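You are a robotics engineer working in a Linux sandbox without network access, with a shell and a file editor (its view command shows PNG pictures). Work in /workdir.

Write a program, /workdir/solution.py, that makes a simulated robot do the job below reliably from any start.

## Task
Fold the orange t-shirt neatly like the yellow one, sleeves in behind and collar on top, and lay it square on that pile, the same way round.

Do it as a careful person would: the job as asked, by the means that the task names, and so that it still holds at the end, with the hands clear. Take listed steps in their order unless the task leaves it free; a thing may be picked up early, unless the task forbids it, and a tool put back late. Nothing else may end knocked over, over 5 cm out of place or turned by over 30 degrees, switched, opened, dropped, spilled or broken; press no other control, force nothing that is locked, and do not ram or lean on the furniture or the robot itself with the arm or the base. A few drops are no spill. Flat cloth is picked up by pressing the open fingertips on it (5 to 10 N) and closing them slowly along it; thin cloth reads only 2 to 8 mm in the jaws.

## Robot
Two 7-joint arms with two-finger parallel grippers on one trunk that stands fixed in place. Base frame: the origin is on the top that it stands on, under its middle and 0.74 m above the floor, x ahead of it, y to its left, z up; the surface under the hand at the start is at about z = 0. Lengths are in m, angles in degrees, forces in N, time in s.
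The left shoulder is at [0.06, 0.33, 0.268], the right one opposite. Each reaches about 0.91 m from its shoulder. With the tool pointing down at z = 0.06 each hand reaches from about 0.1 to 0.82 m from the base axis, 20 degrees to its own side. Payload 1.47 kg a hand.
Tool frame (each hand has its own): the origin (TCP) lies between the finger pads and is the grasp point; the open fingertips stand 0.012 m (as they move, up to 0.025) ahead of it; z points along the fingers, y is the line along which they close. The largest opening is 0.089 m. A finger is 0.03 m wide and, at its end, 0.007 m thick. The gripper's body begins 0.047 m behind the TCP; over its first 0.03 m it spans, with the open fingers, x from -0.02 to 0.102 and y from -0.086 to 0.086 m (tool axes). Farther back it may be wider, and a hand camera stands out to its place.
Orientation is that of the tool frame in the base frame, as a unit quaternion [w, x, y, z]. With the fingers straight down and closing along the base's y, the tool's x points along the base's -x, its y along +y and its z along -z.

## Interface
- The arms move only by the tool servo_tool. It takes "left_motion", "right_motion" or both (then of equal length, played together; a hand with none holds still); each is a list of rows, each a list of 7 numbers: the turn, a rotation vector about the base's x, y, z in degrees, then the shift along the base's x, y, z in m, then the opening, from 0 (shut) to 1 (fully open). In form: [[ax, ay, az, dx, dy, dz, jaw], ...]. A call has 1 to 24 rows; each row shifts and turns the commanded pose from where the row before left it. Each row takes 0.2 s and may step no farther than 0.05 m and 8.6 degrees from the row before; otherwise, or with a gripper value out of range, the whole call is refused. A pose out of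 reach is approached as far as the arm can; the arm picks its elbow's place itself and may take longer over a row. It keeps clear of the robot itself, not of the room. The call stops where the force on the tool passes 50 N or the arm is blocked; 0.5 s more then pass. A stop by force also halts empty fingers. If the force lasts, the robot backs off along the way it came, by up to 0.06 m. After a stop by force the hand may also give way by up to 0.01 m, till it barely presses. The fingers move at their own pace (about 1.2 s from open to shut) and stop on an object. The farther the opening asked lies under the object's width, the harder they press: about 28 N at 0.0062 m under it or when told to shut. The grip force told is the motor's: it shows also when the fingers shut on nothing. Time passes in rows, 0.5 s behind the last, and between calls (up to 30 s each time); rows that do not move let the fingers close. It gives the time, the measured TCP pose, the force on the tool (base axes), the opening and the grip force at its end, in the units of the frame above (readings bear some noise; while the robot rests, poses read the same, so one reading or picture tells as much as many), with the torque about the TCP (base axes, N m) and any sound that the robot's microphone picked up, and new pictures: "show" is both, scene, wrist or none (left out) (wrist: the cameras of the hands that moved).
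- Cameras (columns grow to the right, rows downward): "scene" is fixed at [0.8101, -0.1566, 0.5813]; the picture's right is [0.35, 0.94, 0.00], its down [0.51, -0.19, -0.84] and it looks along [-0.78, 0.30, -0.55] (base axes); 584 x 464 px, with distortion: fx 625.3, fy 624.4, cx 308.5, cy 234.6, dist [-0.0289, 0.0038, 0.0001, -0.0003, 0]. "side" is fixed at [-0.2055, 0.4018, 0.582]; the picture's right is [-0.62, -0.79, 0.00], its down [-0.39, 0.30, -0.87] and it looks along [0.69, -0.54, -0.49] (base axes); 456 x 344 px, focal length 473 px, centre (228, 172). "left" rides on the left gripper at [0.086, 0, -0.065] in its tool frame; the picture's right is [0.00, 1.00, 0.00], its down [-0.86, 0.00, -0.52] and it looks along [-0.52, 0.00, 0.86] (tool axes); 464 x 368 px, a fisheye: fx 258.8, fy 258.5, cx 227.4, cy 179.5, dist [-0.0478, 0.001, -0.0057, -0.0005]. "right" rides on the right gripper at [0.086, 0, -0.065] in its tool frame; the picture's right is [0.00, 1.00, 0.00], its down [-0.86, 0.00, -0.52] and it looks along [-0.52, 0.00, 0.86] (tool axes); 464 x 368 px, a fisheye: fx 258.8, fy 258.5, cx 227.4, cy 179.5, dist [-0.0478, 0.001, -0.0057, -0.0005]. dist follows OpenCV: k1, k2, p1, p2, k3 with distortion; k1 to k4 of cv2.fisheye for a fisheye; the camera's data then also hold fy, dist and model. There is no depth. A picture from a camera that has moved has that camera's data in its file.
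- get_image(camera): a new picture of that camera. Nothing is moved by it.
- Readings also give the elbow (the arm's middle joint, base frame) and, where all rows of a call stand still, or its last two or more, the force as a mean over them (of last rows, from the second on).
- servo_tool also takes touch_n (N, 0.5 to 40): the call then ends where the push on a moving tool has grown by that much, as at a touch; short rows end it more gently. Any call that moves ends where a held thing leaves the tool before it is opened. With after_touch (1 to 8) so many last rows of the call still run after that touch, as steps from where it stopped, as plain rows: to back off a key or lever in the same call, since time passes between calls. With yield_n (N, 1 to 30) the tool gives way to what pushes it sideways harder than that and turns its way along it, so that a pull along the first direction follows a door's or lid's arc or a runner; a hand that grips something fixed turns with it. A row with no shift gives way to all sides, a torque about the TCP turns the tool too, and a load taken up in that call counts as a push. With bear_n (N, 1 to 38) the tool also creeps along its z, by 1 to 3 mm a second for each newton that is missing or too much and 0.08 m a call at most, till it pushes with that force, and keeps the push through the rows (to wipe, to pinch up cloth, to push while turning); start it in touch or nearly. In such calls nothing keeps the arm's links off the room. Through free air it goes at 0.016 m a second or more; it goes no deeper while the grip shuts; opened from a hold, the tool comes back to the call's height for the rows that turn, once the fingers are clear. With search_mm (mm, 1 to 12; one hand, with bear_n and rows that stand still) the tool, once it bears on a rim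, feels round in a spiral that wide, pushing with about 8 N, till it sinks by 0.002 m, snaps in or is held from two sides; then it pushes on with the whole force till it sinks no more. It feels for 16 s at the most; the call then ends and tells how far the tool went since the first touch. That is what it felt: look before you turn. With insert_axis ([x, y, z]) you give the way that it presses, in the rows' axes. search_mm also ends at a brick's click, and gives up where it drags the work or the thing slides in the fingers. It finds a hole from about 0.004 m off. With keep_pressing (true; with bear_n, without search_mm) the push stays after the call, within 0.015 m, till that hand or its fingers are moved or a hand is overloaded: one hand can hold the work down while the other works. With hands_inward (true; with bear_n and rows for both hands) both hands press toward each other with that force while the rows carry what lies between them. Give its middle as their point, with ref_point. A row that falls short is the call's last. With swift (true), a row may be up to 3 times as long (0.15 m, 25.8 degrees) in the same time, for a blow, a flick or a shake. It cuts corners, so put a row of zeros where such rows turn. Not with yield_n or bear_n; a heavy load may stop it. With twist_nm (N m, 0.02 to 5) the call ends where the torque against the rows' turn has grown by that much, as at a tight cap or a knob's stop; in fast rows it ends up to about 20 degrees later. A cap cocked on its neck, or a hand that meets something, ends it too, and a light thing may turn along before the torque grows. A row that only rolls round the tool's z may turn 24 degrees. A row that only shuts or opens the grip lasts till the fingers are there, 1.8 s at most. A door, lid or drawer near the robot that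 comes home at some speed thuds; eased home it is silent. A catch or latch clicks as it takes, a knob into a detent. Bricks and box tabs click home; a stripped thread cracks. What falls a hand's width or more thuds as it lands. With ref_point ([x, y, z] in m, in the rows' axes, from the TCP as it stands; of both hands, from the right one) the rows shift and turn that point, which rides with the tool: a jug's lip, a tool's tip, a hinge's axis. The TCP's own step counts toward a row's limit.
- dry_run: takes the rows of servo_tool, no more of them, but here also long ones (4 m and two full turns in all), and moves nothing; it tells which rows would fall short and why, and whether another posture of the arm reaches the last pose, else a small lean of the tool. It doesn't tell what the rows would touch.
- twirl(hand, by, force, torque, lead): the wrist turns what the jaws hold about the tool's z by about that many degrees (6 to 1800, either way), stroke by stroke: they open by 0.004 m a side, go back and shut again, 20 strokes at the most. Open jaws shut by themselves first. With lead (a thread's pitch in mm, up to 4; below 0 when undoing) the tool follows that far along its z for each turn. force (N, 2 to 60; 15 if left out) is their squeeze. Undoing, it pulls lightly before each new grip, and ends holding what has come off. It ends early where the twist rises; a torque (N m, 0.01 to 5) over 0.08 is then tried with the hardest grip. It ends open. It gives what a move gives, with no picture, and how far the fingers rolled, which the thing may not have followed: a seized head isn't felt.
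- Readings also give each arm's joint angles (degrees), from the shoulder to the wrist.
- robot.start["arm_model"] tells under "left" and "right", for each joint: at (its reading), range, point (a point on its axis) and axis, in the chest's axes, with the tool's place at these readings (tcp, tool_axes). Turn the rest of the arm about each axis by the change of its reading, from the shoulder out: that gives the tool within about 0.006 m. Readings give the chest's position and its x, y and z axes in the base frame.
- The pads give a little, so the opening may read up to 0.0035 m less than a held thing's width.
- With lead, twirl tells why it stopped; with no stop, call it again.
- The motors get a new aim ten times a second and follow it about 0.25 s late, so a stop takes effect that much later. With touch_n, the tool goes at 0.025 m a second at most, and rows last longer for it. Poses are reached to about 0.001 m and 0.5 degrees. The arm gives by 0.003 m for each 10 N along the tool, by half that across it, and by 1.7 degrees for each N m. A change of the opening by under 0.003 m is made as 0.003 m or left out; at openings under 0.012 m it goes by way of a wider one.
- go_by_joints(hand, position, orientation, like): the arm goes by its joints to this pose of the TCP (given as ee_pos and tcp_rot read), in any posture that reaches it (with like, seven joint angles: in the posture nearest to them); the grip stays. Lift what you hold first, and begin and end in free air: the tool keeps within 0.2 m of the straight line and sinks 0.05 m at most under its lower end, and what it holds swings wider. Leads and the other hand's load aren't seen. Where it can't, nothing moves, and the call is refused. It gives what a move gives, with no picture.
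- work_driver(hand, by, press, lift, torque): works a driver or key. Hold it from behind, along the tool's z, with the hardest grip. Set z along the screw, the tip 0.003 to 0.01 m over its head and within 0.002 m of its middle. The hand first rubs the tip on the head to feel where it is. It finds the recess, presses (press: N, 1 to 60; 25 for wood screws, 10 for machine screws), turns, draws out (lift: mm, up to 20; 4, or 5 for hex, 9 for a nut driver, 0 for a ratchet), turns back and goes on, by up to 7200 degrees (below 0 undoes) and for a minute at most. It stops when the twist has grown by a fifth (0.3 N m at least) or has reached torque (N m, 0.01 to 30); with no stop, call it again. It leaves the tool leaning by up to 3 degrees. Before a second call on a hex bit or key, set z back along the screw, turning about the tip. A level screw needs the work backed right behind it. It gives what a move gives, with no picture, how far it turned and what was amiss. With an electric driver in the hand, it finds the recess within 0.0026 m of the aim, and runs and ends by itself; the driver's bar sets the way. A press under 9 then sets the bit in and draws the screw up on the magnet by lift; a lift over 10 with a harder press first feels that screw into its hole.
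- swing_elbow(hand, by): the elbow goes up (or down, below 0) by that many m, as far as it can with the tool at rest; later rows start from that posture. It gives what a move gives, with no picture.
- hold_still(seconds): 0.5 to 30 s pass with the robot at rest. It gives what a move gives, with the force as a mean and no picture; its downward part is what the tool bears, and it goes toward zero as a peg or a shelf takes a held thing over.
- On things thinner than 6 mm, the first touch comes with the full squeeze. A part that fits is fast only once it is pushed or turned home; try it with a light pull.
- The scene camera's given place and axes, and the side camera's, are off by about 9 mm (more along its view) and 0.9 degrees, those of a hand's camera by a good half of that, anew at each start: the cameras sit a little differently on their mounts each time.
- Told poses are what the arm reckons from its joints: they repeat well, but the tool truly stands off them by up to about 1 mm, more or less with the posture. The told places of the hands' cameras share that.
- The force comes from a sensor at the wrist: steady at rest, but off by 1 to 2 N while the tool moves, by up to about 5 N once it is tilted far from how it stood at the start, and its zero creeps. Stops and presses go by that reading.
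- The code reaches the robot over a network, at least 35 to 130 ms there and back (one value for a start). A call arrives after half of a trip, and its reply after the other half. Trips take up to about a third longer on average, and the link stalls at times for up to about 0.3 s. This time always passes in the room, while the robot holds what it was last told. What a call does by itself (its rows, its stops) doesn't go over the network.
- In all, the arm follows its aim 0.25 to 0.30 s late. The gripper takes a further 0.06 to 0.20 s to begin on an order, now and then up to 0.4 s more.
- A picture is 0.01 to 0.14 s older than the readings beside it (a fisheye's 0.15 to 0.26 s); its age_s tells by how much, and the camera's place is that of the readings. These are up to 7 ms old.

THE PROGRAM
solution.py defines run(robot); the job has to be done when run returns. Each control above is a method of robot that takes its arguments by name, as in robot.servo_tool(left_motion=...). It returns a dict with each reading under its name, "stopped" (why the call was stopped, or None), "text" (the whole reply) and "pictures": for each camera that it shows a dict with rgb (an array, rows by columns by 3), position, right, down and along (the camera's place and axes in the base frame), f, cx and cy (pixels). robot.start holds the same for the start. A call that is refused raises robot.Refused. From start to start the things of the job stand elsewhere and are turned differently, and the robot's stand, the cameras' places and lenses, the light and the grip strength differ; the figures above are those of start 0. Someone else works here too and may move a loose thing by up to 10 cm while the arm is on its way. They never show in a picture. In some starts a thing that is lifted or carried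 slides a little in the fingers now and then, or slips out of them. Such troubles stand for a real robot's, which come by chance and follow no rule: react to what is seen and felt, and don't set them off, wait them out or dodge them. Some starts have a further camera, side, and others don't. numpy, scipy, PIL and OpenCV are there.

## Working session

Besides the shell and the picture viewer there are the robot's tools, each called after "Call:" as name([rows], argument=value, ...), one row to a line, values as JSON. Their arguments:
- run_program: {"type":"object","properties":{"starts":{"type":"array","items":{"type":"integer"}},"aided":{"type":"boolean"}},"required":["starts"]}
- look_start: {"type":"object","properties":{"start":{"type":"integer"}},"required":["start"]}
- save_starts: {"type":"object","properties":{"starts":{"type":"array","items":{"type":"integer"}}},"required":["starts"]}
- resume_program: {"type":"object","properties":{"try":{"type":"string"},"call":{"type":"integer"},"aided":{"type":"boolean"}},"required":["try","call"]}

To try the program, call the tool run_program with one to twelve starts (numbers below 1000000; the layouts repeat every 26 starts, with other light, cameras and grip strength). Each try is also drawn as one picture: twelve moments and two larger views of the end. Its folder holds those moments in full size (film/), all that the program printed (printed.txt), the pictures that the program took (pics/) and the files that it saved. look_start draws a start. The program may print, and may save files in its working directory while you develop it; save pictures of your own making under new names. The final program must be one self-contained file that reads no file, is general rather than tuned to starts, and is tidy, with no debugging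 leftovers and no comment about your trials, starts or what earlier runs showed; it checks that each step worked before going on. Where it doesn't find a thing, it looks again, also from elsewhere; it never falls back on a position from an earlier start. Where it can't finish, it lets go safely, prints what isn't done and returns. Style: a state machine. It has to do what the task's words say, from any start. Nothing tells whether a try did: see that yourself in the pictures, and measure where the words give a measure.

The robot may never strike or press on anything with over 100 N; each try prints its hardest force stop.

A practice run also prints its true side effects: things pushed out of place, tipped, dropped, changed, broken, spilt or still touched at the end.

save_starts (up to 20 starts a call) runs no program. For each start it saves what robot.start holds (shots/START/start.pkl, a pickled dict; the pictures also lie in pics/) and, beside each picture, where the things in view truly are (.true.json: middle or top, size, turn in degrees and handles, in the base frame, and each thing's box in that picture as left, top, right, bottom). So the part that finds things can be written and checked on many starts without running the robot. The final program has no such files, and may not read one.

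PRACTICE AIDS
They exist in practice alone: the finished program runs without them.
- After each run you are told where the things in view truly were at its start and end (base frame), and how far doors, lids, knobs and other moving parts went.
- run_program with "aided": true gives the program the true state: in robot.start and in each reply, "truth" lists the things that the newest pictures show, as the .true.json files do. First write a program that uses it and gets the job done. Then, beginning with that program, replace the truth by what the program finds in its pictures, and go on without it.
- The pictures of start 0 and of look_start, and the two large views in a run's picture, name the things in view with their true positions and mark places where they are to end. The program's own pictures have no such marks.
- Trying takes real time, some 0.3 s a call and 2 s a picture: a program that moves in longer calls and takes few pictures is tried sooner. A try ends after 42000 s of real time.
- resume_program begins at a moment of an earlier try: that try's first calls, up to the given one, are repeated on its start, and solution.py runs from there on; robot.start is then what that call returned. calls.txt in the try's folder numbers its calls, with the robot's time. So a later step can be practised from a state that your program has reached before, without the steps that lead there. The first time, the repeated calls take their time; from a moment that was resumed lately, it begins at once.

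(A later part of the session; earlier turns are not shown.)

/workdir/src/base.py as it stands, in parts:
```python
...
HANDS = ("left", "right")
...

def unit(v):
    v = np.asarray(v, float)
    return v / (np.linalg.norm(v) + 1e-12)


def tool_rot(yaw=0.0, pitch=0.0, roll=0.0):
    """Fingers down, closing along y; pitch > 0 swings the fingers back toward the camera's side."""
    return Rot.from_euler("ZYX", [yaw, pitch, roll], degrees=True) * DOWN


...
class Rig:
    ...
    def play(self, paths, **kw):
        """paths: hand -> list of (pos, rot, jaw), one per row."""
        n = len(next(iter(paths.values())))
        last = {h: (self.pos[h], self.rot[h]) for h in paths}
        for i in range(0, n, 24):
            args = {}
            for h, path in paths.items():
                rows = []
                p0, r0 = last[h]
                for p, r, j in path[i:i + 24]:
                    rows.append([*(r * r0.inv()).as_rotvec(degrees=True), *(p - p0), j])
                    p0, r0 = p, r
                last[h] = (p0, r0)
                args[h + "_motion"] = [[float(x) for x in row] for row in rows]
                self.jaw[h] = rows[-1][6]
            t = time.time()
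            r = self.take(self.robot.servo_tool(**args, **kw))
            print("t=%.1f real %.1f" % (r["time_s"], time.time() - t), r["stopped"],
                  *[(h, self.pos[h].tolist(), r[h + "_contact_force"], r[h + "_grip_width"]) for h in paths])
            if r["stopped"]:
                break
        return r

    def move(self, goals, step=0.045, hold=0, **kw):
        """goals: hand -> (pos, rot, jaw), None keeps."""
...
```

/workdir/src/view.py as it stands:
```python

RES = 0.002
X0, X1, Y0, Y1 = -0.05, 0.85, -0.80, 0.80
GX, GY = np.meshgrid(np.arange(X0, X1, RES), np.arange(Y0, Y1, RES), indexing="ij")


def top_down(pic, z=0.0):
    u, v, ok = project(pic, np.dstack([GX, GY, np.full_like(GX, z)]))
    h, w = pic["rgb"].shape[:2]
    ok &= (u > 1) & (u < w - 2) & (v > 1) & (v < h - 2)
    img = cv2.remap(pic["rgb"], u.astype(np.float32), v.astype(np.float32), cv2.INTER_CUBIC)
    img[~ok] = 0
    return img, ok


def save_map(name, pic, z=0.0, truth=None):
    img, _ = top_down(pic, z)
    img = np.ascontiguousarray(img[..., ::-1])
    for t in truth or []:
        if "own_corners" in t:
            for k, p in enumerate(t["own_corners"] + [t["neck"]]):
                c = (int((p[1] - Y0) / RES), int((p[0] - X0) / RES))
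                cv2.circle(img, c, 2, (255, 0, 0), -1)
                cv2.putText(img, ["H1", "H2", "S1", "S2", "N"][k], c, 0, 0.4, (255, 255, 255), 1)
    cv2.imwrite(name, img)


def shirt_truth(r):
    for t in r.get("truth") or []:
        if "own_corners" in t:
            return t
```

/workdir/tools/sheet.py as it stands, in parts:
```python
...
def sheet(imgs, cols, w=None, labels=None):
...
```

Call:
run_program(starts=[0,1,2,3,4,5,6,7,8,9,10,11], aided=true)

```text
start 0: the program ran to its end; ended at 5 s after 3 calls; force stops 0; side effects: none; picture: runs/005_start0/film.png
truly, at the start (base frame, m): orange t-shirt middle [0.342, 0.033, 0.026], its own corners (two of the hem, then the upper outer ends) [[0.361, 0.034, 0.001], [0.306, 0.072, 0.001], [0.271, 0.095, 0.005], [0.433, -0.006, 0.001]], the middle of its top edge [0.293, 0.137, 0.001], 24% lying open; folded yellow t-shirt middle [0.396, -0.349, 0.031], turned -71.0 degrees; folded white t-shirt middle [0.405, -0.339, 0.01], turned -74.0 degrees; wringer leaflet middle [0.751, 0.01, 0.133], turned 90.0 degrees
truly, at the end (base frame, m): orange t-shirt middle [0.342, 0.033, 0.026], its own corners (two of the hem, then the upper outer ends) [[0.361, 0.034, 0.001], [0.306, 0.072, 0.001], [0.271, 0.095, 0.005], [0.433, -0.006, 0.001]], the middle of its top edge [0.293, 0.137, 0.001], 24% lying open
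t=1.6 real 1.1 None ('left', [0.3385, 0.1947, 0.4201], [-0.2, 0.2, -0.2], 0.0889) ('right', [0.4364, -0.1533, 0.4202], [0.0, 0.2, -0.2], 0.0889)
t=3.0 real 2.5 None ('left', [0.3306, 0.2206, 0.4993], [-0.2, -0.6, -1.0], 0.0889) ('right', [0.3305, -0.2197, 0.4999], [0.2, 0.4, -0.3], 0.0889)
t=4.6 real 2.5 None ('left', [0.5003, 0.2208, 0.4699], [-0.2, 0.0, -0.2], 0.0) ('right', [0.5001, -0.2207, 0.47], [0.1, 0.2, 0.0], 0.0)

start 1: the program ran to its end; ended at 5 s after 3 calls; force stops 0; side effects: none; picture: runs/005_start1/film.png
truly, at the start (base frame, m): orange t-shirt middle [0.527, 0.189, 0.026], its own corners (two of the hem, then the upper outer ends) [[0.517, 0.173, 0.001], [0.58, 0.195, 0.001], [0.619, 0.21, 0.005], [0.442, 0.138, 0.001]], the middle of its top edge [0.64, 0.168, 0.001], 24% lying open; wringer leaflet middle [0.56, -0.251, 0.133], turned 0.0 degrees; folded yellow t-shirt middle [0.289, 0.188, 0.031], turned 171.0 degrees; folded white t-shirt middle [0.286, 0.178, 0.01], turned 168.0 degrees
truly, at the end (base frame, m): orange t-shirt middle [0.527, 0.189, 0.026], its own corners (two of the hem, then the upper outer ends) [[0.517, 0.173, 0.001], [0.58, 0.195, 0.001], [0.619, 0.21, 0.005], [0.442, 0.138, 0.001]], the middle of its top edge [0.64, 0.168, 0.001], 24% lying open; wringer leaflet middle [0.56, -0.251, 0.133], turned 0.0 degrees; sprung bearing middle [0.428, -0.49, 0.13], turned 0.0 degrees
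t=1.2 real 0.9 None ('left', [0.3629, 0.2871, 0.4205], [0.2, 0.1, -0.1], 0.0887) ('right', [0.3877, -0.0542, 0.4199], [-0.2, -0.6, -0.2], 0.0887)
t=2.8 real 2.9 None ('left', [0.3303, 0.2208, 0.5], [-0.2, 0.0, 0.0], 0.0887) ('right', [0.3295, -0.2198, 0.5003], [-0.1, -0.2, 0.0], 0.0887)
t=4.6 real 2.3 None ('left', [0.4993, 0.2193, 0.4691], [-0.2, 0.1, 0.4], 0.0) ('right', [0.5002, -0.2196, 0.47], [-0.1, -0.1, -0.4], 0.0)

start 2: the program ran to its end; ended at 5 s after 3 calls; force stops 0; side effects: none; picture: runs/005_start2/film.png
truly, at the start (base frame, m): orange t-shirt middle [0.265, -0.059, 0.026], its own corners (two of the hem, then the upper outer ends) [[0.281, -0.071, 0.001], [0.264, -0.006, 0.001], [0.253, 0.035, 0.005], [0.308, -0.148, 0.001]], the middle of its top edge [0.297, 0.051, 0.001], 24% lying open; folded yellow t-shirt middle [0.285, -0.428, 0.031], turned -85.0 degrees; folded white t-shirt middle [0.297, -0.42, 0.01], turned -88.0 degrees; wringer leaflet middle [0.701, -0.09, 0.133], turned 90.0 degrees
truly, at the end (base frame, m): orange t-shirt middle [0.265, -0.059, 0.026], its own corners (two of the hem, then the upper outer ends) [[0.281, -0.071, 0.001], [0.264, -0.006, 0.001], [0.253, 0.035, 0.005], [0.308, -0.148, 0.001]], the middle of its top edge [0.297, 0.051, 0.001], 24% lying open
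t=1.2 real 0.9 None ('left', [0.389, 0.0405, 0.4206], [0.0, -0.2, 0.7], 0.0888) ('right', [0.3743, -0.2713, 0.4203], [0.3, 0.4, 0.3], 0.0888)
t=2.9 real 2.3 None ('left', [0.3303, 0.2196, 0.4999], [0.6, -0.1, 0.2], 0.0888) ('right', [0.33, -0.2203, 0.5005], [0.0, 0.1, 0.8], 0.0888)
t=5.1 real 2.8 None ('left', [0.4994, 0.2197, 0.4704], [0.1, 0.1, -0.1], 0.0) ('right', [0.5001, -0.2198, 0.4689], [0.0, 0.2, 0.0], 0.0)

start 3: the program ran to its end; ended at 4 s after 3 calls; force stops 0; side effects: none; picture: runs/005_start3/film.png
truly, at the start (base frame, m): orange t-shirt middle [0.299, 0.054, 0.026], its own corners (two of the hem, then the upper outer ends) [[0.318, 0.05, 0.001], [0.276, 0.102, 0.001], [0.249, 0.135, 0.005], [0.375, -0.009, 0.001]], the middle of its top edge [0.283, 0.168, 0.001], 24% lying open; folded yellow t-shirt middle [0.29, -0.279, 0.031], turned -80.0 degrees; folded white t-shirt middle [0.3, -0.267, 0.01], turned -82.0 degrees; wringer leaflet middle [0.701, 0.01, 0.133], turned 90.0 degrees
truly, at the end (base frame, m): orange t-shirt middle [0.299, 0.054, 0.026], its own corners (two of the hem, then the upper outer ends) [[0.318, 0.05, 0.001], [0.276, 0.102, 0.001], [0.249, 0.135, 0.005], [0.375, -0.009, 0.001]], the middle of its top edge [0.283, 0.168, 0.001], 24% lying open
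t=1.2 real 0.9 None ('left', [0.3461, 0.1827, 0.4202], [-0.1, 0.0, 0.1], 0.0889) ('right', [0.3683, -0.1325, 0.4198], [-0.2, 0.2, 0.0], 0.0889)
t=2.6 real 2.5 None ('left', [0.3302, 0.2199, 0.4998], [-0.3, -0.3, 0.2], 0.0889) ('right', [0.3294, -0.2198, 0.5], [-0.1, 0.8, 0.2], 0.0889)
t=4.3 real 2.5 None ('left', [0.5004, 0.2199, 0.4694], [0.1, 0.2, 0.0], 0.0) ('right', [0.5008, -0.2204, 0.4699], [0.1, 0.4, -0.1], 0.0)

start 4: the program ran to its end; ended at 5 s after 3 calls; force stops 0; side effects: none; picture: runs/005_start4/film.png
truly, at the start (base frame, m): orange t-shirt middle [0.302, -0.162, 0.026], its own corners (two of the hem, then the upper outer ends) [[0.317, -0.174, 0.001], [0.304, -0.108, 0.001], [0.296, -0.067, 0.005], [0.34, -0.253, 0.001]], the middle of its top edge [0.341, -0.053, 0.001], 24% lying open; folded yellow t-shirt middle [0.183, -0.533, 0.031], turned -120.0 degrees; wringer leaflet middle [0.701, -0.19, 0.133], turned 90.0 degrees; folded white t-shirt middle [0.192, -0.53, 0.01], turned -123.0 degrees
truly, at the end (base frame, m): orange t-shirt middle [0.302, -0.162, 0.026], its own corners (two of the hem, then the upper outer ends) [[0.317, -0.174, 0.001], [0.304, -0.108, 0.001], [0.296, -0.067, 0.005], [0.34, -0.253, 0.001]], the middle of its top edge [0.341, -0.053, 0.001], 24% lying open; wringer leaflet middle [0.701, -0.19, 0.133], turned 90.0 degrees
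t=1.2 real 0.9 None ('left', [0.4624, -0.0143, 0.4192], [0.1, 0.1, -0.3], 0.0888) ('right', [0.3329, -0.4178, 0.4204], [0.0, -0.1, 0.2], 0.0888)
t=3.2 real 3.0 None ('left', [0.33, 0.2195, 0.5008], [-0.2, 0.0, -0.1], 0.0888) ('right', [0.33, -0.2196, 0.5], [0.3, -0.3, 0.0], 0.0888)
t=4.8 real 2.3 None ('left', [0.501, 0.2199, 0.4694], [0.1, 0.0, -0.2], 0.0) ('right', [0.5005, -0.22, 0.4702], [0.1, -0.3, 0.1], 0.0)

start 5: the program ran to its end; ended at 5 s after 3 calls; force stops 0; side effects: none; picture: runs/005_start5/film.png
truly, at the start (base frame, m): orange t-shirt middle [0.326, 0.343, 0.026], its own corners (two of the hem, then the upper outer ends) [[0.344, 0.34, 0.001], [0.301, 0.391, 0.001], [0.274, 0.423, 0.005], [0.403, 0.282, 0.001]], the middle of its top edge [0.306, 0.457, 0.001], 24% lying open; folded yellow t-shirt middle [0.203, 0.021, 0.031], turned -101.0 degrees; folded white t-shirt middle [0.213, 0.019, 0.01], turned -104.0 degrees
truly, at the end (base frame, m): orange t-shirt middle [0.326, 0.343, 0.026], its own corners (two of the hem, then the upper outer ends) [[0.344, 0.34, 0.001], [0.301, 0.391, 0.001], [0.274, 0.423, 0.005], [0.403, 0.282, 0.001]], the middle of its top edge [0.306, 0.457, 0.001], 24% lying open
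t=1.2 real 0.9 None ('left', [0.3625, 0.4562, 0.4197], [0.1, -0.1, 0.0], 0.0887) ('right', [0.389, 0.0447, 0.4195], [0.0, 0.1, 0.1], 0.0887)
t=3.2 real 3.1 None ('left', [0.3304, 0.2203, 0.5011], [0.3, 0.2, -0.2], 0.0887) ('right', [0.3303, -0.22, 0.5008], [0.1, 0.3, -0.2], 0.0887)
t=4.7 real 2.2 None ('left', [0.5002, 0.2202, 0.469], [0.1, 0.3, -0.1], 0.0004) ('right', [0.5006, -0.2204, 0.4697], [-0.3, 0.2, 0.1], 0.0)

start 6: the program ran to its end; ended at 5 s after 3 calls; force stops 0; side effects: none; picture: runs/005_start6/film.png
truly, at the start (base frame, m): orange t-shirt middle [0.37, 0.028, 0.026], its own corners (two of the hem, then the upper outer ends) [[0.387, 0.02, 0.001], [0.358, 0.081, 0.001], [0.34, 0.119, 0.005], [0.429, -0.051, 0.001]], the middle of its top edge [0.38, 0.143, 0.001], 24% lying open; folded yellow t-shirt middle [0.257, -0.198, 0.031], turned -93.0 degrees; folded white t-shirt middle [0.267, -0.197, 0.01], turned -95.0 degrees
truly, at the end (base frame, m): orange t-shirt middle [0.37, 0.028, 0.026], its own corners (two of the hem, then the upper outer ends) [[0.387, 0.02, 0.001], [0.358, 0.081, 0.001], [0.34, 0.119, 0.005], [0.429, -0.051, 0.001]], the middle of its top edge [0.38, 0.143, 0.001], 24% lying open
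t=1.2 real 0.9 None ('left', [0.3565, 0.2941, 0.4199], [0.1, 0.0, 0.0], 0.0888) ('right', [0.3845, -0.0737, 0.4197], [-0.3, 0.0, -0.1], 0.0888)
t=2.6 real 2.7 None ('left', [0.3309, 0.2209, 0.5003], [0.0, 0.0, 0.2], 0.0888) ('right', [0.3305, -0.2198, 0.5005], [-0.1, -0.2, -0.3], 0.0888)
t=4.9 real 2.9 None ('left', [0.4987, 0.219, 0.4696], [0.2, -0.1, 0.1], 0.0) ('right', [0.4997, -0.2194, 0.4714], [-0.2, 0.1, -0.1], 0.0)

start 7: the program ran to its end; ended at 5 s after 3 calls; force stops 0; side effects: none; picture: runs/005_start7/film.png
truly, at the start (base frame, m): orange t-shirt middle [0.204, 0.036, 0.026], its own corners (two of the hem, then the upper outer ends) [[0.185, 0.04, 0.001], [0.226, -0.012, 0.001], [0.253, -0.045, 0.005], [0.129, 0.1, 0.001]], the middle of its top edge [0.219, -0.078, 0.001], 24% lying open; folded yellow t-shirt middle [0.384, 0.343, 0.031], turned 123.0 degrees; folded white t-shirt middle [0.379, 0.338, 0.01], turned 120.0 degrees
truly, at the end (base frame, m): orange t-shirt middle [0.204, 0.036, 0.026], its own corners (two of the hem, then the upper outer ends) [[0.185, 0.04, 0.001], [0.226, -0.012, 0.001], [0.253, -0.045, 0.005], [0.129, 0.1, 0.001]], the middle of its top edge [0.219, -0.078, 0.001], 24% lying open
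t=1.4 real 1.0 None ('left', [0.4033, 0.4038, 0.4196], [-0.3, -0.2, 0.4], 0.0888) ('right', [0.4623, -0.0117, 0.4197], [0.2, 0.0, -0.3], 0.0888)
t=3.3 real 2.4 None ('left', [0.3303, 0.2199, 0.5001], [-0.4, -0.4, 0.2], 0.0888) ('right', [0.3302, -0.2196, 0.5002], [0.0, 0.6, -1.1], 0.0888)
t=4.8 real 2.1 None ('left', [0.4999, 0.2197, 0.4704], [0.1, -0.2, 0.3], 0.0078) ('right', [0.5007, -0.2203, 0.4696], [0.2, 0.2, -1.0], 0.0096)

start 8: the program ran to its end; ended at 5 s after 3 calls; force stops 0; side effects: none; picture: runs/005_start8/film.png
truly, at the start (base frame, m): orange t-shirt middle [0.215, -0.137, 0.026], its own corners (two of the hem, then the upper outer ends) [[0.232, -0.144, 0.001], [0.2, -0.086, 0.001], [0.179, -0.049, 0.005], [0.279, -0.213, 0.001]], the middle of its top edge [0.218, -0.022, 0.001], 24% lying open; wringer leaflet middle [0.701, -0.19, 0.133], turned 90.0 degrees; folded yellow t-shirt middle [0.354, -0.469, 0.031], turned -77.0 degrees; folded white t-shirt middle [0.364, -0.457, 0.01], turned -79.0 degrees
truly, at the end (base frame, m): orange t-shirt middle [0.215, -0.137, 0.026], its own corners (two of the hem, then the upper outer ends) [[0.232, -0.144, 0.001], [0.2, -0.086, 0.001], [0.179, -0.049, 0.005], [0.279, -0.213, 0.001]], the middle of its top edge [0.218, -0.022, 0.001], 24% lying open; wringer leaflet middle [0.701, -0.19, 0.133], turned 90.0 degrees
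t=1.4 real 1.0 None ('left', [0.4994, -0.0067, 0.4195], [0.0, 0.3, -0.5], 0.089) ('right', [0.3239, -0.4469, 0.4194], [-0.1, -0.1, -0.2], 0.089)
t=3.5 real 2.5 None ('left', [0.3301, 0.2201, 0.5005], [-0.1, 0.1, 0.3], 0.089) ('right', [0.3307, -0.2197, 0.5001], [0.0, -0.3, 0.1], 0.089)
t=5.1 real 2.2 None ('left', [0.5006, 0.2195, 0.4696], [0.0, 0.1, 0.1], 0.0) ('right', [0.4997, -0.2203, 0.4702], [-0.2, -0.1, 0.1], 0.0)

start 9: the program ran to its end; ended at 4 s after 3 calls; force stops 0; side effects: none; picture: runs/005_start9/film.png
truly, at the start (base frame, m): orange t-shirt middle [0.235, -0.003, 0.026], its own corners (two of the hem, then the upper outer ends) [[0.249, -0.016, 0.001], [0.241, 0.051, 0.001], [0.235, 0.092, 0.005], [0.266, -0.096, 0.001]], the middle of its top edge [0.281, 0.103, 0.001], 24% lying open; folded yellow t-shirt middle [0.396, -0.289, 0.031], turned -90.0 degrees; folded white t-shirt middle [0.406, -0.286, 0.01], turned -93.0 degrees; wringer leaflet middle [0.751, -0.04, 0.133], turned 90.0 degrees
truly, at the end (base frame, m): orange t-shirt middle [0.235, -0.003, 0.026], its own corners (two of the hem, then the upper outer ends) [[0.249, -0.016, 0.001], [0.241, 0.051, 0.001], [0.235, 0.092, 0.005], [0.266, -0.096, 0.001]], the middle of its top edge [0.281, 0.103, 0.001], 24% lying open
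t=1.2 real 0.9 None ('left', [0.3815, 0.0892, 0.4197], [0.0, -0.1, 0.3], 0.0889) ('right', [0.4146, -0.2035, 0.4199], [-0.3, 0.2, -0.2], 0.0889)
t=2.7 real 2.0 None ('left', [0.3298, 0.22, 0.501], [0.1, 0.0, 0.3], 0.0889) ('right', [0.3308, -0.2202, 0.5003], [1.5, -0.5, 0.0], 0.0889)
t=4.1 real 2.1 None ('left', [0.5009, 0.2211, 0.4692], [0.5, 0.2, 0.2], 0.0029) ('right', [0.5003, -0.221, 0.469], [0.3, -0.7, 0.0], 0.0)

start 10: the program ran to its end; ended at 5 s after 3 calls; force stops 0; side effects: none; picture: runs/005_start10/film.png
truly, at the start (base frame, m): orange t-shirt middle [0.289, 0.163, 0.026], its own corners (two of the hem, then the upper outer ends) [[0.308, 0.165, 0.001], [0.254, 0.203, 0.001], [0.219, 0.227, 0.005], [0.38, 0.123, 0.001]], the middle of its top edge [0.242, 0.268, 0.001], 24% lying open; wringer leaflet middle [0.701, 0.11, 0.133], turned 90.0 degrees; folded yellow t-shirt middle [0.26, -0.164, 0.031], turned -59.0 degrees; folded white t-shirt middle [0.266, -0.159, 0.01], turned -62.0 degrees
truly, at the end (base frame, m): orange t-shirt middle [0.289, 0.163, 0.026], its own corners (two of the hem, then the upper outer ends) [[0.308, 0.165, 0.001], [0.254, 0.203, 0.001], [0.219, 0.227, 0.005], [0.38, 0.123, 0.001]], the middle of its top edge [0.242, 0.268, 0.001], 24% lying open
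t=1.4 real 1.0 None ('left', [0.4055, 0.5175, 0.4202], [0.0, 0.0, -0.2], 0.0888) ('right', [0.4605, 0.0448, 0.4197], [0.1, 0.1, -0.1], 0.0888)
t=3.6 real 2.6 None ('left', [0.3302, 0.2198, 0.4995], [0.1, -0.1, 0.1], 0.0888) ('right', [0.3305, -0.2202, 0.4997], [0.3, -0.3, -0.4], 0.0888)
t=5.2 real 2.2 None ('left', [0.5006, 0.2207, 0.4705], [0.2, 0.3, -0.1], 0.0) ('right', [0.5003, -0.2197, 0.4701], [0.2, -0.1, -0.2], 0.0)

start 11: the program ran to its end; ended at 5 s after 3 calls; force stops 0; side effects: none; picture: runs/005_start11/film.png
truly, at the start (base frame, m): orange t-shirt middle [0.325, 0.324, 0.026], its own corners (two of the hem, then the upper outer ends) [[0.341, 0.314, 0.001], [0.318, 0.377, 0.001], [0.303, 0.416, 0.005], [0.377, 0.24, 0.001]], the middle of its top edge [0.345, 0.437, 0.001], 24% lying open; folded yellow t-shirt middle [0.234, -0.035, 0.031], turned -106.0 degrees; folded white t-shirt middle [0.244, -0.034, 0.01], turned -109.0 degrees; wringer leaflet middle [0.751, 0.26, 0.133], turned 90.0 degrees
truly, at the end (base frame, m): orange t-shirt middle [0.325, 0.324, 0.026], its own corners (two of the hem, then the upper outer ends) [[0.341, 0.314, 0.001], [0.318, 0.377, 0.001], [0.303, 0.416, 0.005], [0.377, 0.24, 0.001]], the middle of its top edge [0.345, 0.437, 0.001], 24% lying open
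t=1.6 real 1.0 None ('left', [0.451, 0.4914, 0.4198], [-0.1, 0.0, 0.1], 0.0887) ('right', [0.4598, 0.0442, 0.4195], [-0.5, -0.4, 0.4], 0.0887)
t=3.7 real 2.5 None ('left', [0.3302, 0.2194, 0.5007], [-0.1, -0.2, 0.1], 0.0887) ('right', [0.3305, -0.2201, 0.5005], [-0.1, 0.2, 0.8], 0.0887)
t=5.4 real 2.3 None ('left', [0.5, 0.2208, 0.4699], [-0.1, -0.2, 0.1], 0.0) ('right', [0.5009, -0.2199, 0.4704], [-0.5, 0.5, 0.1], 0.0)
```

```bash
cd /workdir; sed -i 's/^            print("t=%.1f real/            log("t=%.1f real/' src/base.py; python3 - <<'E'
s=open('/workdir/src/base.py').read()
s=s.replace('def unit(v):','def log(*a):\n    with open("log.txt", "a") as f:\n        print(*a, file=f)\n\n\ndef unit(v):')
open('/workdir/src/base.py','w').write(s)
E
cat src/base.py src/view.py > solution.py; cat >> solution.py <<'E'

def run(robot):
    g = Rig(robot)
    g.move({h: ([min(g.pos[h][0], 0.5), g.pos[h][1], 0.42], None, 1) for h in HANDS})
    g.move({"left": ([0.33, 0.22, 0.50], tool_rot(0, 20), 1), "right": ([0.33, -0.22, 0.50], tool_rot(0, 20), 1)}, show="wrist")
    g.move({"left": ([0.50, 0.22, 0.47], tool_rot(0, 5), 0), "right": ([0.50, -0.22, 0.47], tool_rot(0, 5), 0)}, show="wrist")
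E
```

```text
(no output)
```

Call:
run_program(starts=[12,13,14,15,16,17,18,19,20,21,22], aided=true)

```text
start 12: the program ran to its end; ended at 7 s after 3 calls; force stops 0; side effects: none; picture: runs/006_start12/film.png
truly, at the start (base frame, m): orange t-shirt middle [0.34, 0.204, 0.026], its own corners (two of the hem, then the upper outer ends) [[0.359, 0.204, 0.001], [0.305, 0.245, 0.001], [0.272, 0.27, 0.005], [0.429, 0.161, 0.001]], the middle of its top edge [0.296, 0.31, 0.001], 24% lying open; folded yellow t-shirt middle [0.261, -0.163, 0.031], turned -60.0 degrees; folded white t-shirt middle [0.266, -0.158, 0.01], turned -63.0 degrees; wringer leaflet middle [0.751, 0.16, 0.133], turned 90.0 degrees
truly, at the end (base frame, m): orange t-shirt middle [0.34, 0.204, 0.026], its own corners (two of the hem, then the upper outer ends) [[0.359, 0.204, 0.001], [0.305, 0.245, 0.001], [0.272, 0.27, 0.005], [0.429, 0.161, 0.001]], the middle of its top edge [0.296, 0.31, 0.001], 24% lying open

start 13: the program ran to its end; ended at 5 s after 3 calls; force stops 0; side effects: none; picture: runs/006_start13/film.png
truly, at the start (base frame, m): orange t-shirt middle [0.199, -0.074, 0.026], its own corners (two of the hem, then the upper outer ends) [[0.183, -0.063, 0.001], [0.202, -0.127, 0.001], [0.215, -0.167, 0.005], [0.153, 0.014, 0.001]], the middle of its top edge [0.171, -0.185, 0.001], 24% lying open; folded yellow t-shirt middle [0.371, 0.132, 0.031], turned 82.0 degrees; folded white t-shirt middle [0.361, 0.135, 0.01], turned 80.0 degrees
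truly, at the end (base frame, m): orange t-shirt middle [0.199, -0.074, 0.026], its own corners (two of the hem, then the upper outer ends) [[0.183, -0.063, 0.001], [0.202, -0.127, 0.001], [0.215, -0.167, 0.005], [0.153, 0.014, 0.001]], the middle of its top edge [0.171, -0.185, 0.001], 24% lying open

start 14: the program ran to its end; ended at 5 s after 3 calls; force stops 0; side effects: none; picture: runs/006_start14/film.png
truly, at the start (base frame, m): orange t-shirt middle [0.202, -0.01, 0.026], its own corners (two of the hem, then the upper outer ends) [[0.219, -0.001, 0.001], [0.153, 0.009, 0.001], [0.111, 0.015, 0.005], [0.301, -0.005, 0.001]], the middle of its top edge [0.113, 0.062, 0.001], 24% lying open; wringer leaflet middle [0.489, 0.291, 0.133], turned 135.0 degrees; folded yellow t-shirt middle [0.378, -0.201, 0.031], turned -45.0 degrees; folded white t-shirt middle [0.384, -0.192, 0.01], turned -48.0 degrees
truly, at the end (base frame, m): orange t-shirt middle [0.202, -0.01, 0.026], its own corners (two of the hem, then the upper outer ends) [[0.219, -0.001, 0.001], [0.153, 0.009, 0.001], [0.111, 0.015, 0.005], [0.301, -0.005, 0.001]], the middle of its top edge [0.113, 0.062, 0.001], 24% lying open; wringer leaflet middle [0.489, 0.291, 0.133], turned 135.0 degrees; sprung bearing middle [0.751, 0.367, 0.13], turned 135.0 degrees

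start 15: the program ran to its end; ended at 5 s after 3 calls; force stops 0; side effects: none; picture: runs/006_start15/film.png
truly, at the start (base frame, m): orange t-shirt middle [0.302, 0.122, 0.026], its own corners (two of the hem, then the upper outer ends) [[0.321, 0.114, 0.001], [0.292, 0.176, 0.001], [0.275, 0.214, 0.006], [0.36, 0.038, 0.001]], the middle of its top edge [0.315, 0.235, 0.002], 24% lying open; folded yellow t-shirt middle [0.387, -0.095, 0.031], turned -113.0 degrees; folded white t-shirt middle [0.397, -0.09, 0.01], turned -116.0 degrees; wringer leaflet middle [0.751, 0.16, 0.133], turned 90.0 degrees
truly, at the end (base frame, m): orange t-shirt middle [0.302, 0.122, 0.026], its own corners (two of the hem, then the upper outer ends) [[0.321, 0.114, 0.001], [0.292, 0.176, 0.001], [0.275, 0.214, 0.006], [0.36, 0.038, 0.001]], the middle of its top edge [0.315, 0.235, 0.002], 24% lying open

start 16: the program ran to its end; ended at 6 s after 3 calls; force stops 0; side effects: none; picture: runs/006_start16/film.png
truly, at the start (base frame, m): orange t-shirt middle [0.176, 0.129, 0.026], its own corners (two of the hem, then the upper outer ends) [[0.157, 0.133, 0.001], [0.199, 0.081, 0.001], [0.225, 0.048, 0.005], [0.1, 0.193, 0.001]], the middle of its top edge [0.192, 0.015, 0.001], 24% lying open; folded yellow t-shirt middle [0.327, 0.442, 0.031], turned 81.0 degrees; folded white t-shirt middle [0.317, 0.445, 0.01], turned 78.0 degrees
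truly, at the end (base frame, m): orange t-shirt middle [0.176, 0.129, 0.026], its own corners (two of the hem, then the upper outer ends) [[0.157, 0.133, 0.001], [0.199, 0.081, 0.001], [0.225, 0.048, 0.005], [0.1, 0.193, 0.001]], the middle of its top edge [0.192, 0.015, 0.001], 24% lying open

start 17: the program ran to its end; ended at 6 s after 3 calls; force stops 0; side effects: none; picture: runs/006_start17/film.png
truly, at the start (base frame, m): orange t-shirt middle [0.227, 0.125, 0.026], its own corners (two of the hem, then the upper outer ends) [[0.242, 0.113, 0.001], [0.225, 0.178, 0.001], [0.213, 0.219, 0.005], [0.271, 0.036, 0.001]], the middle of its top edge [0.257, 0.236, 0.001], 24% lying open; folded yellow t-shirt middle [0.245, -0.146, 0.031], turned -69.0 degrees; folded white t-shirt middle [0.254, -0.137, 0.01], turned -72.0 degrees; wringer leaflet middle [0.701, 0.11, 0.133], turned 90.0 degrees
truly, at the end (base frame, m): orange t-shirt middle [0.227, 0.125, 0.026], its own corners (two of the hem, then the upper outer ends) [[0.242, 0.113, 0.001], [0.225, 0.178, 0.001], [0.213, 0.219, 0.005], [0.271, 0.036, 0.001]], the middle of its top edge [0.257, 0.236, 0.001], 24% lying open

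start 18: the program ran to its end; ended at 7 s after 3 calls; force stops 0; side effects: none; picture: runs/006_start18/film.png
truly, at the start (base frame, m): orange t-shirt middle [0.191, -0.154, 0.026], its own corners (two of the hem, then the upper outer ends) [[0.172, -0.155, 0.001], [0.226, -0.194, 0.001], [0.261, -0.218, 0.005], [0.101, -0.114, 0.001]], the middle of its top edge [0.238, -0.259, 0.001], 24% lying open; folded yellow t-shirt middle [0.367, 0.118, 0.031], turned 101.0 degrees; folded white t-shirt middle [0.356, 0.106, 0.01], turned 98.0 degrees
truly, at the end (base frame, m): orange t-shirt middle [0.191, -0.154, 0.026], its own corners (two of the hem, then the upper outer ends) [[0.172, -0.155, 0.001], [0.226, -0.194, 0.001], [0.261, -0.218, 0.005], [0.101, -0.114, 0.001]], the middle of its top edge [0.238, -0.259, 0.001], 24% lying open

start 19: the program ran to its end; ended at 5 s after 3 calls; force stops 0; side effects: none; picture: runs/006_start19/film.png
truly, at the start (base frame, m): orange t-shirt middle [0.235, -0.069, 0.026], its own corners (two of the hem, then the upper outer ends) [[0.254, -0.067, 0.001], [0.198, -0.03, 0.001], [0.163, -0.006, 0.005], [0.326, -0.107, 0.001]], the middle of its top edge [0.185, 0.035, 0.001], 24% lying open; folded yellow t-shirt middle [0.405, -0.253, 0.031], turned -53.0 degrees; wringer leaflet middle [0.56, 0.22, 0.133], turned 135.0 degrees; folded white t-shirt middle [0.414, -0.249, 0.01], turned -56.0 degrees
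truly, at the end (base frame, m): orange t-shirt middle [0.235, -0.069, 0.026], its own corners (two of the hem, then the upper outer ends) [[0.254, -0.067, 0.001], [0.198, -0.03, 0.001], [0.163, -0.006, 0.005], [0.326, -0.107, 0.001]], the middle of its top edge [0.185, 0.035, 0.001], 24% lying open; wringer leaflet middle [0.56, 0.22, 0.133], turned 135.0 degrees; folded yellow t-shirt middle [0.405, -0.253, 0.031], turned -53.0 degrees

start 20: the program ran to its end; ended at 5 s after 3 calls; force stops 0; side effects: none; picture: runs/006_start20/film.png
truly, at the start (base frame, m): orange t-shirt middle [0.322, 0.04, 0.026], its own corners (two of the hem, then the upper outer ends) [[0.34, 0.035, 0.001], [0.3, 0.089, 0.001], [0.275, 0.122, 0.005], [0.395, -0.026, 0.001]], the middle of its top edge [0.309, 0.154, 0.001], 24% lying open; folded yellow t-shirt middle [0.374, -0.183, 0.031], turned -79.0 degrees; folded white t-shirt middle [0.385, -0.171, 0.01], turned -81.0 degrees; wringer leaflet middle [0.701, 0.06, 0.133], turned 90.0 degrees
truly, at the end (base frame, m): orange t-shirt middle [0.322, 0.04, 0.026], its own corners (two of the hem, then the upper outer ends) [[0.34, 0.035, 0.001], [0.3, 0.089, 0.001], [0.275, 0.122, 0.005], [0.395, -0.026, 0.001]], the middle of its top edge [0.309, 0.154, 0.001], 24% lying open

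start 21: the program ran to its end; ended at 5 s after 3 calls; force stops 0; side effects: none; picture: runs/006_start21/film.png
truly, at the start (base frame, m): orange t-shirt middle [0.529, 0.257, 0.026], its own corners (two of the hem, then the upper outer ends) [[0.523, 0.24, 0.001], [0.58, 0.275, 0.001], [0.615, 0.297, 0.005], [0.457, 0.19, 0.001]], the middle of its top edge [0.644, 0.26, 0.001], 24% lying open; folded yellow t-shirt middle [0.29, 0.432, 0.031], turned -167.0 degrees; folded white t-shirt middle [0.302, 0.422, 0.01], turned -169.0 degrees; wringer leaflet middle [0.56, -0.151, 0.133], turned 0.0 degrees
truly, at the end (base frame, m): orange t-shirt middle [0.529, 0.257, 0.026], its own corners (two of the hem, then the upper outer ends) [[0.523, 0.24, 0.001], [0.58, 0.275, 0.001], [0.615, 0.297, 0.005], [0.457, 0.19, 0.001]], the middle of its top edge [0.644, 0.26, 0.001], 24% lying open; sprung bearing middle [0.428, -0.39, 0.13], turned 0.0 degrees; wringer leaflet middle [0.56, -0.151, 0.133], turned 0.0 degrees; new roller middle [0.56, -0.39, 0.102], turned 0.0 degrees; sprung bearing middle [0.692, -0.39, 0.13], turned 0.0 degrees

start 22: the program ran to its end; ended at 5 s after 3 calls; force stops 0; side effects: none; picture: runs/006_start22/film.png
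truly, at the start (base frame, m): orange t-shirt middle [0.517, 0.266, 0.026], its own corners (two of the hem, then the upper outer ends) [[0.513, 0.247, 0.001], [0.565, 0.289, 0.001], [0.598, 0.315, 0.005], [0.453, 0.19, 0.001]], the middle of its top edge [0.631, 0.282, 0.001], 24% lying open; wringer leaflet middle [0.56, -0.151, 0.133], turned 0.0 degrees; folded yellow t-shirt middle [0.284, 0.33, 0.031], turned -174.0 degrees; folded white t-shirt middle [0.293, 0.318, 0.01], turned -177.0 degrees; sprung bearing middle [0.428, -0.39, 0.13], turned 0.0 degrees; new roller middle [0.56, -0.39, 0.102], turned 0.0 degrees
truly, at the end (base frame, m): orange t-shirt middle [0.517, 0.266, 0.026], its own corners (two of the hem, then the upper outer ends) [[0.513, 0.247, 0.001], [0.565, 0.289, 0.001], [0.598, 0.315, 0.005], [0.453, 0.19, 0.001]], the middle of its top edge [0.631, 0.282, 0.001], 24% lying open; sprung bearing middle [0.428, -0.39, 0.13], turned 0.0 degrees; wringer leaflet middle [0.56, -0.151, 0.133], turned 0.0 degrees; new roller middle [0.56, -0.39, 0.102], turned 0.0 degrees; sprung bearing middle [0.692, -0.39, 0.13], turned 0.0 degrees
```

```bash
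cd /workdir; ls runs/006_start12 runs/006_start12/pics; cat > tools/pics.py <<'E'
import json,glob,cv2,numpy as np,os
def load(f):
    f=f.replace('.png','').replace('.json','')
    d=json.load(open(f+'.json'))
    p={k:(np.array(v) if isinstance(v,list) else v) for k,v in d.items()}
    p['rgb']=cv2.imread(f+'.png')[...,::-1].copy()
    return p
E
cat > /tmp/m.py <<'E'
import sys; sys.path.insert(0,'/workdir/tools')
from pics import *; from sheet import sheet
exec(open('/workdir/src/base.py').read()+open('/workdir/src/view.py').read())
out=[];lab=[]
for i in range(23):
    d=glob.glob(f'/workdir/runs/00[56]_start{i}')[0]
    fs=sorted(f for f in glob.glob(d+'/pics/*.png') if not os.path.basename(f).startswith('000'))
    best=np.full(GX.shape,-1e9); M=np.zeros(GX.shape+(3,),np.uint8)
    for f in fs:
        p=load(f); im,ok=top_down(p)
        hsv=cv2.cvtColor(im,cv2.COLOR_RGB2HSV)
        blue=(hsv[...,0]>70)&(hsv[...,0]<120)&(hsv[...,1]>15)&(hsv[...,2]>60)
        sc=-np.hypot(GX-p['position'][0],GY-p['position'][1])+2*blue-5*(hsv[...,2]<50)-100*~ok
        M[sc>best]=im[sc>best]; best=np.maximum(best,sc)
    M=np.ascontiguousarray(M[...,::-1])
    for y in (0.33,-0.33): cv2.circle(M,(int((y-Y0)/RES),int((0.06-X0)/RES)),int(0.72/RES),(0,0,255),1)
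    out.append(M); lab.append(i)
cv2.imwrite('/workdir/view/a.png',sheet(out,4,480,lab))
E
python3 /tmp/m.py
```

```text
runs/006_start12:
calls.txt
film
film.png
log.txt
pics
printed.txt
solution.py

runs/006_start12/pics:
000_left.json
000_left.png
000_right.json
000_right.png
000_scene.json
000_scene.png
000_side.json
000_side.png
002_left.json
002_left.png
002_right.json
002_right.png
003_left.json
003_left.png
003_right.json
003_right.png
```

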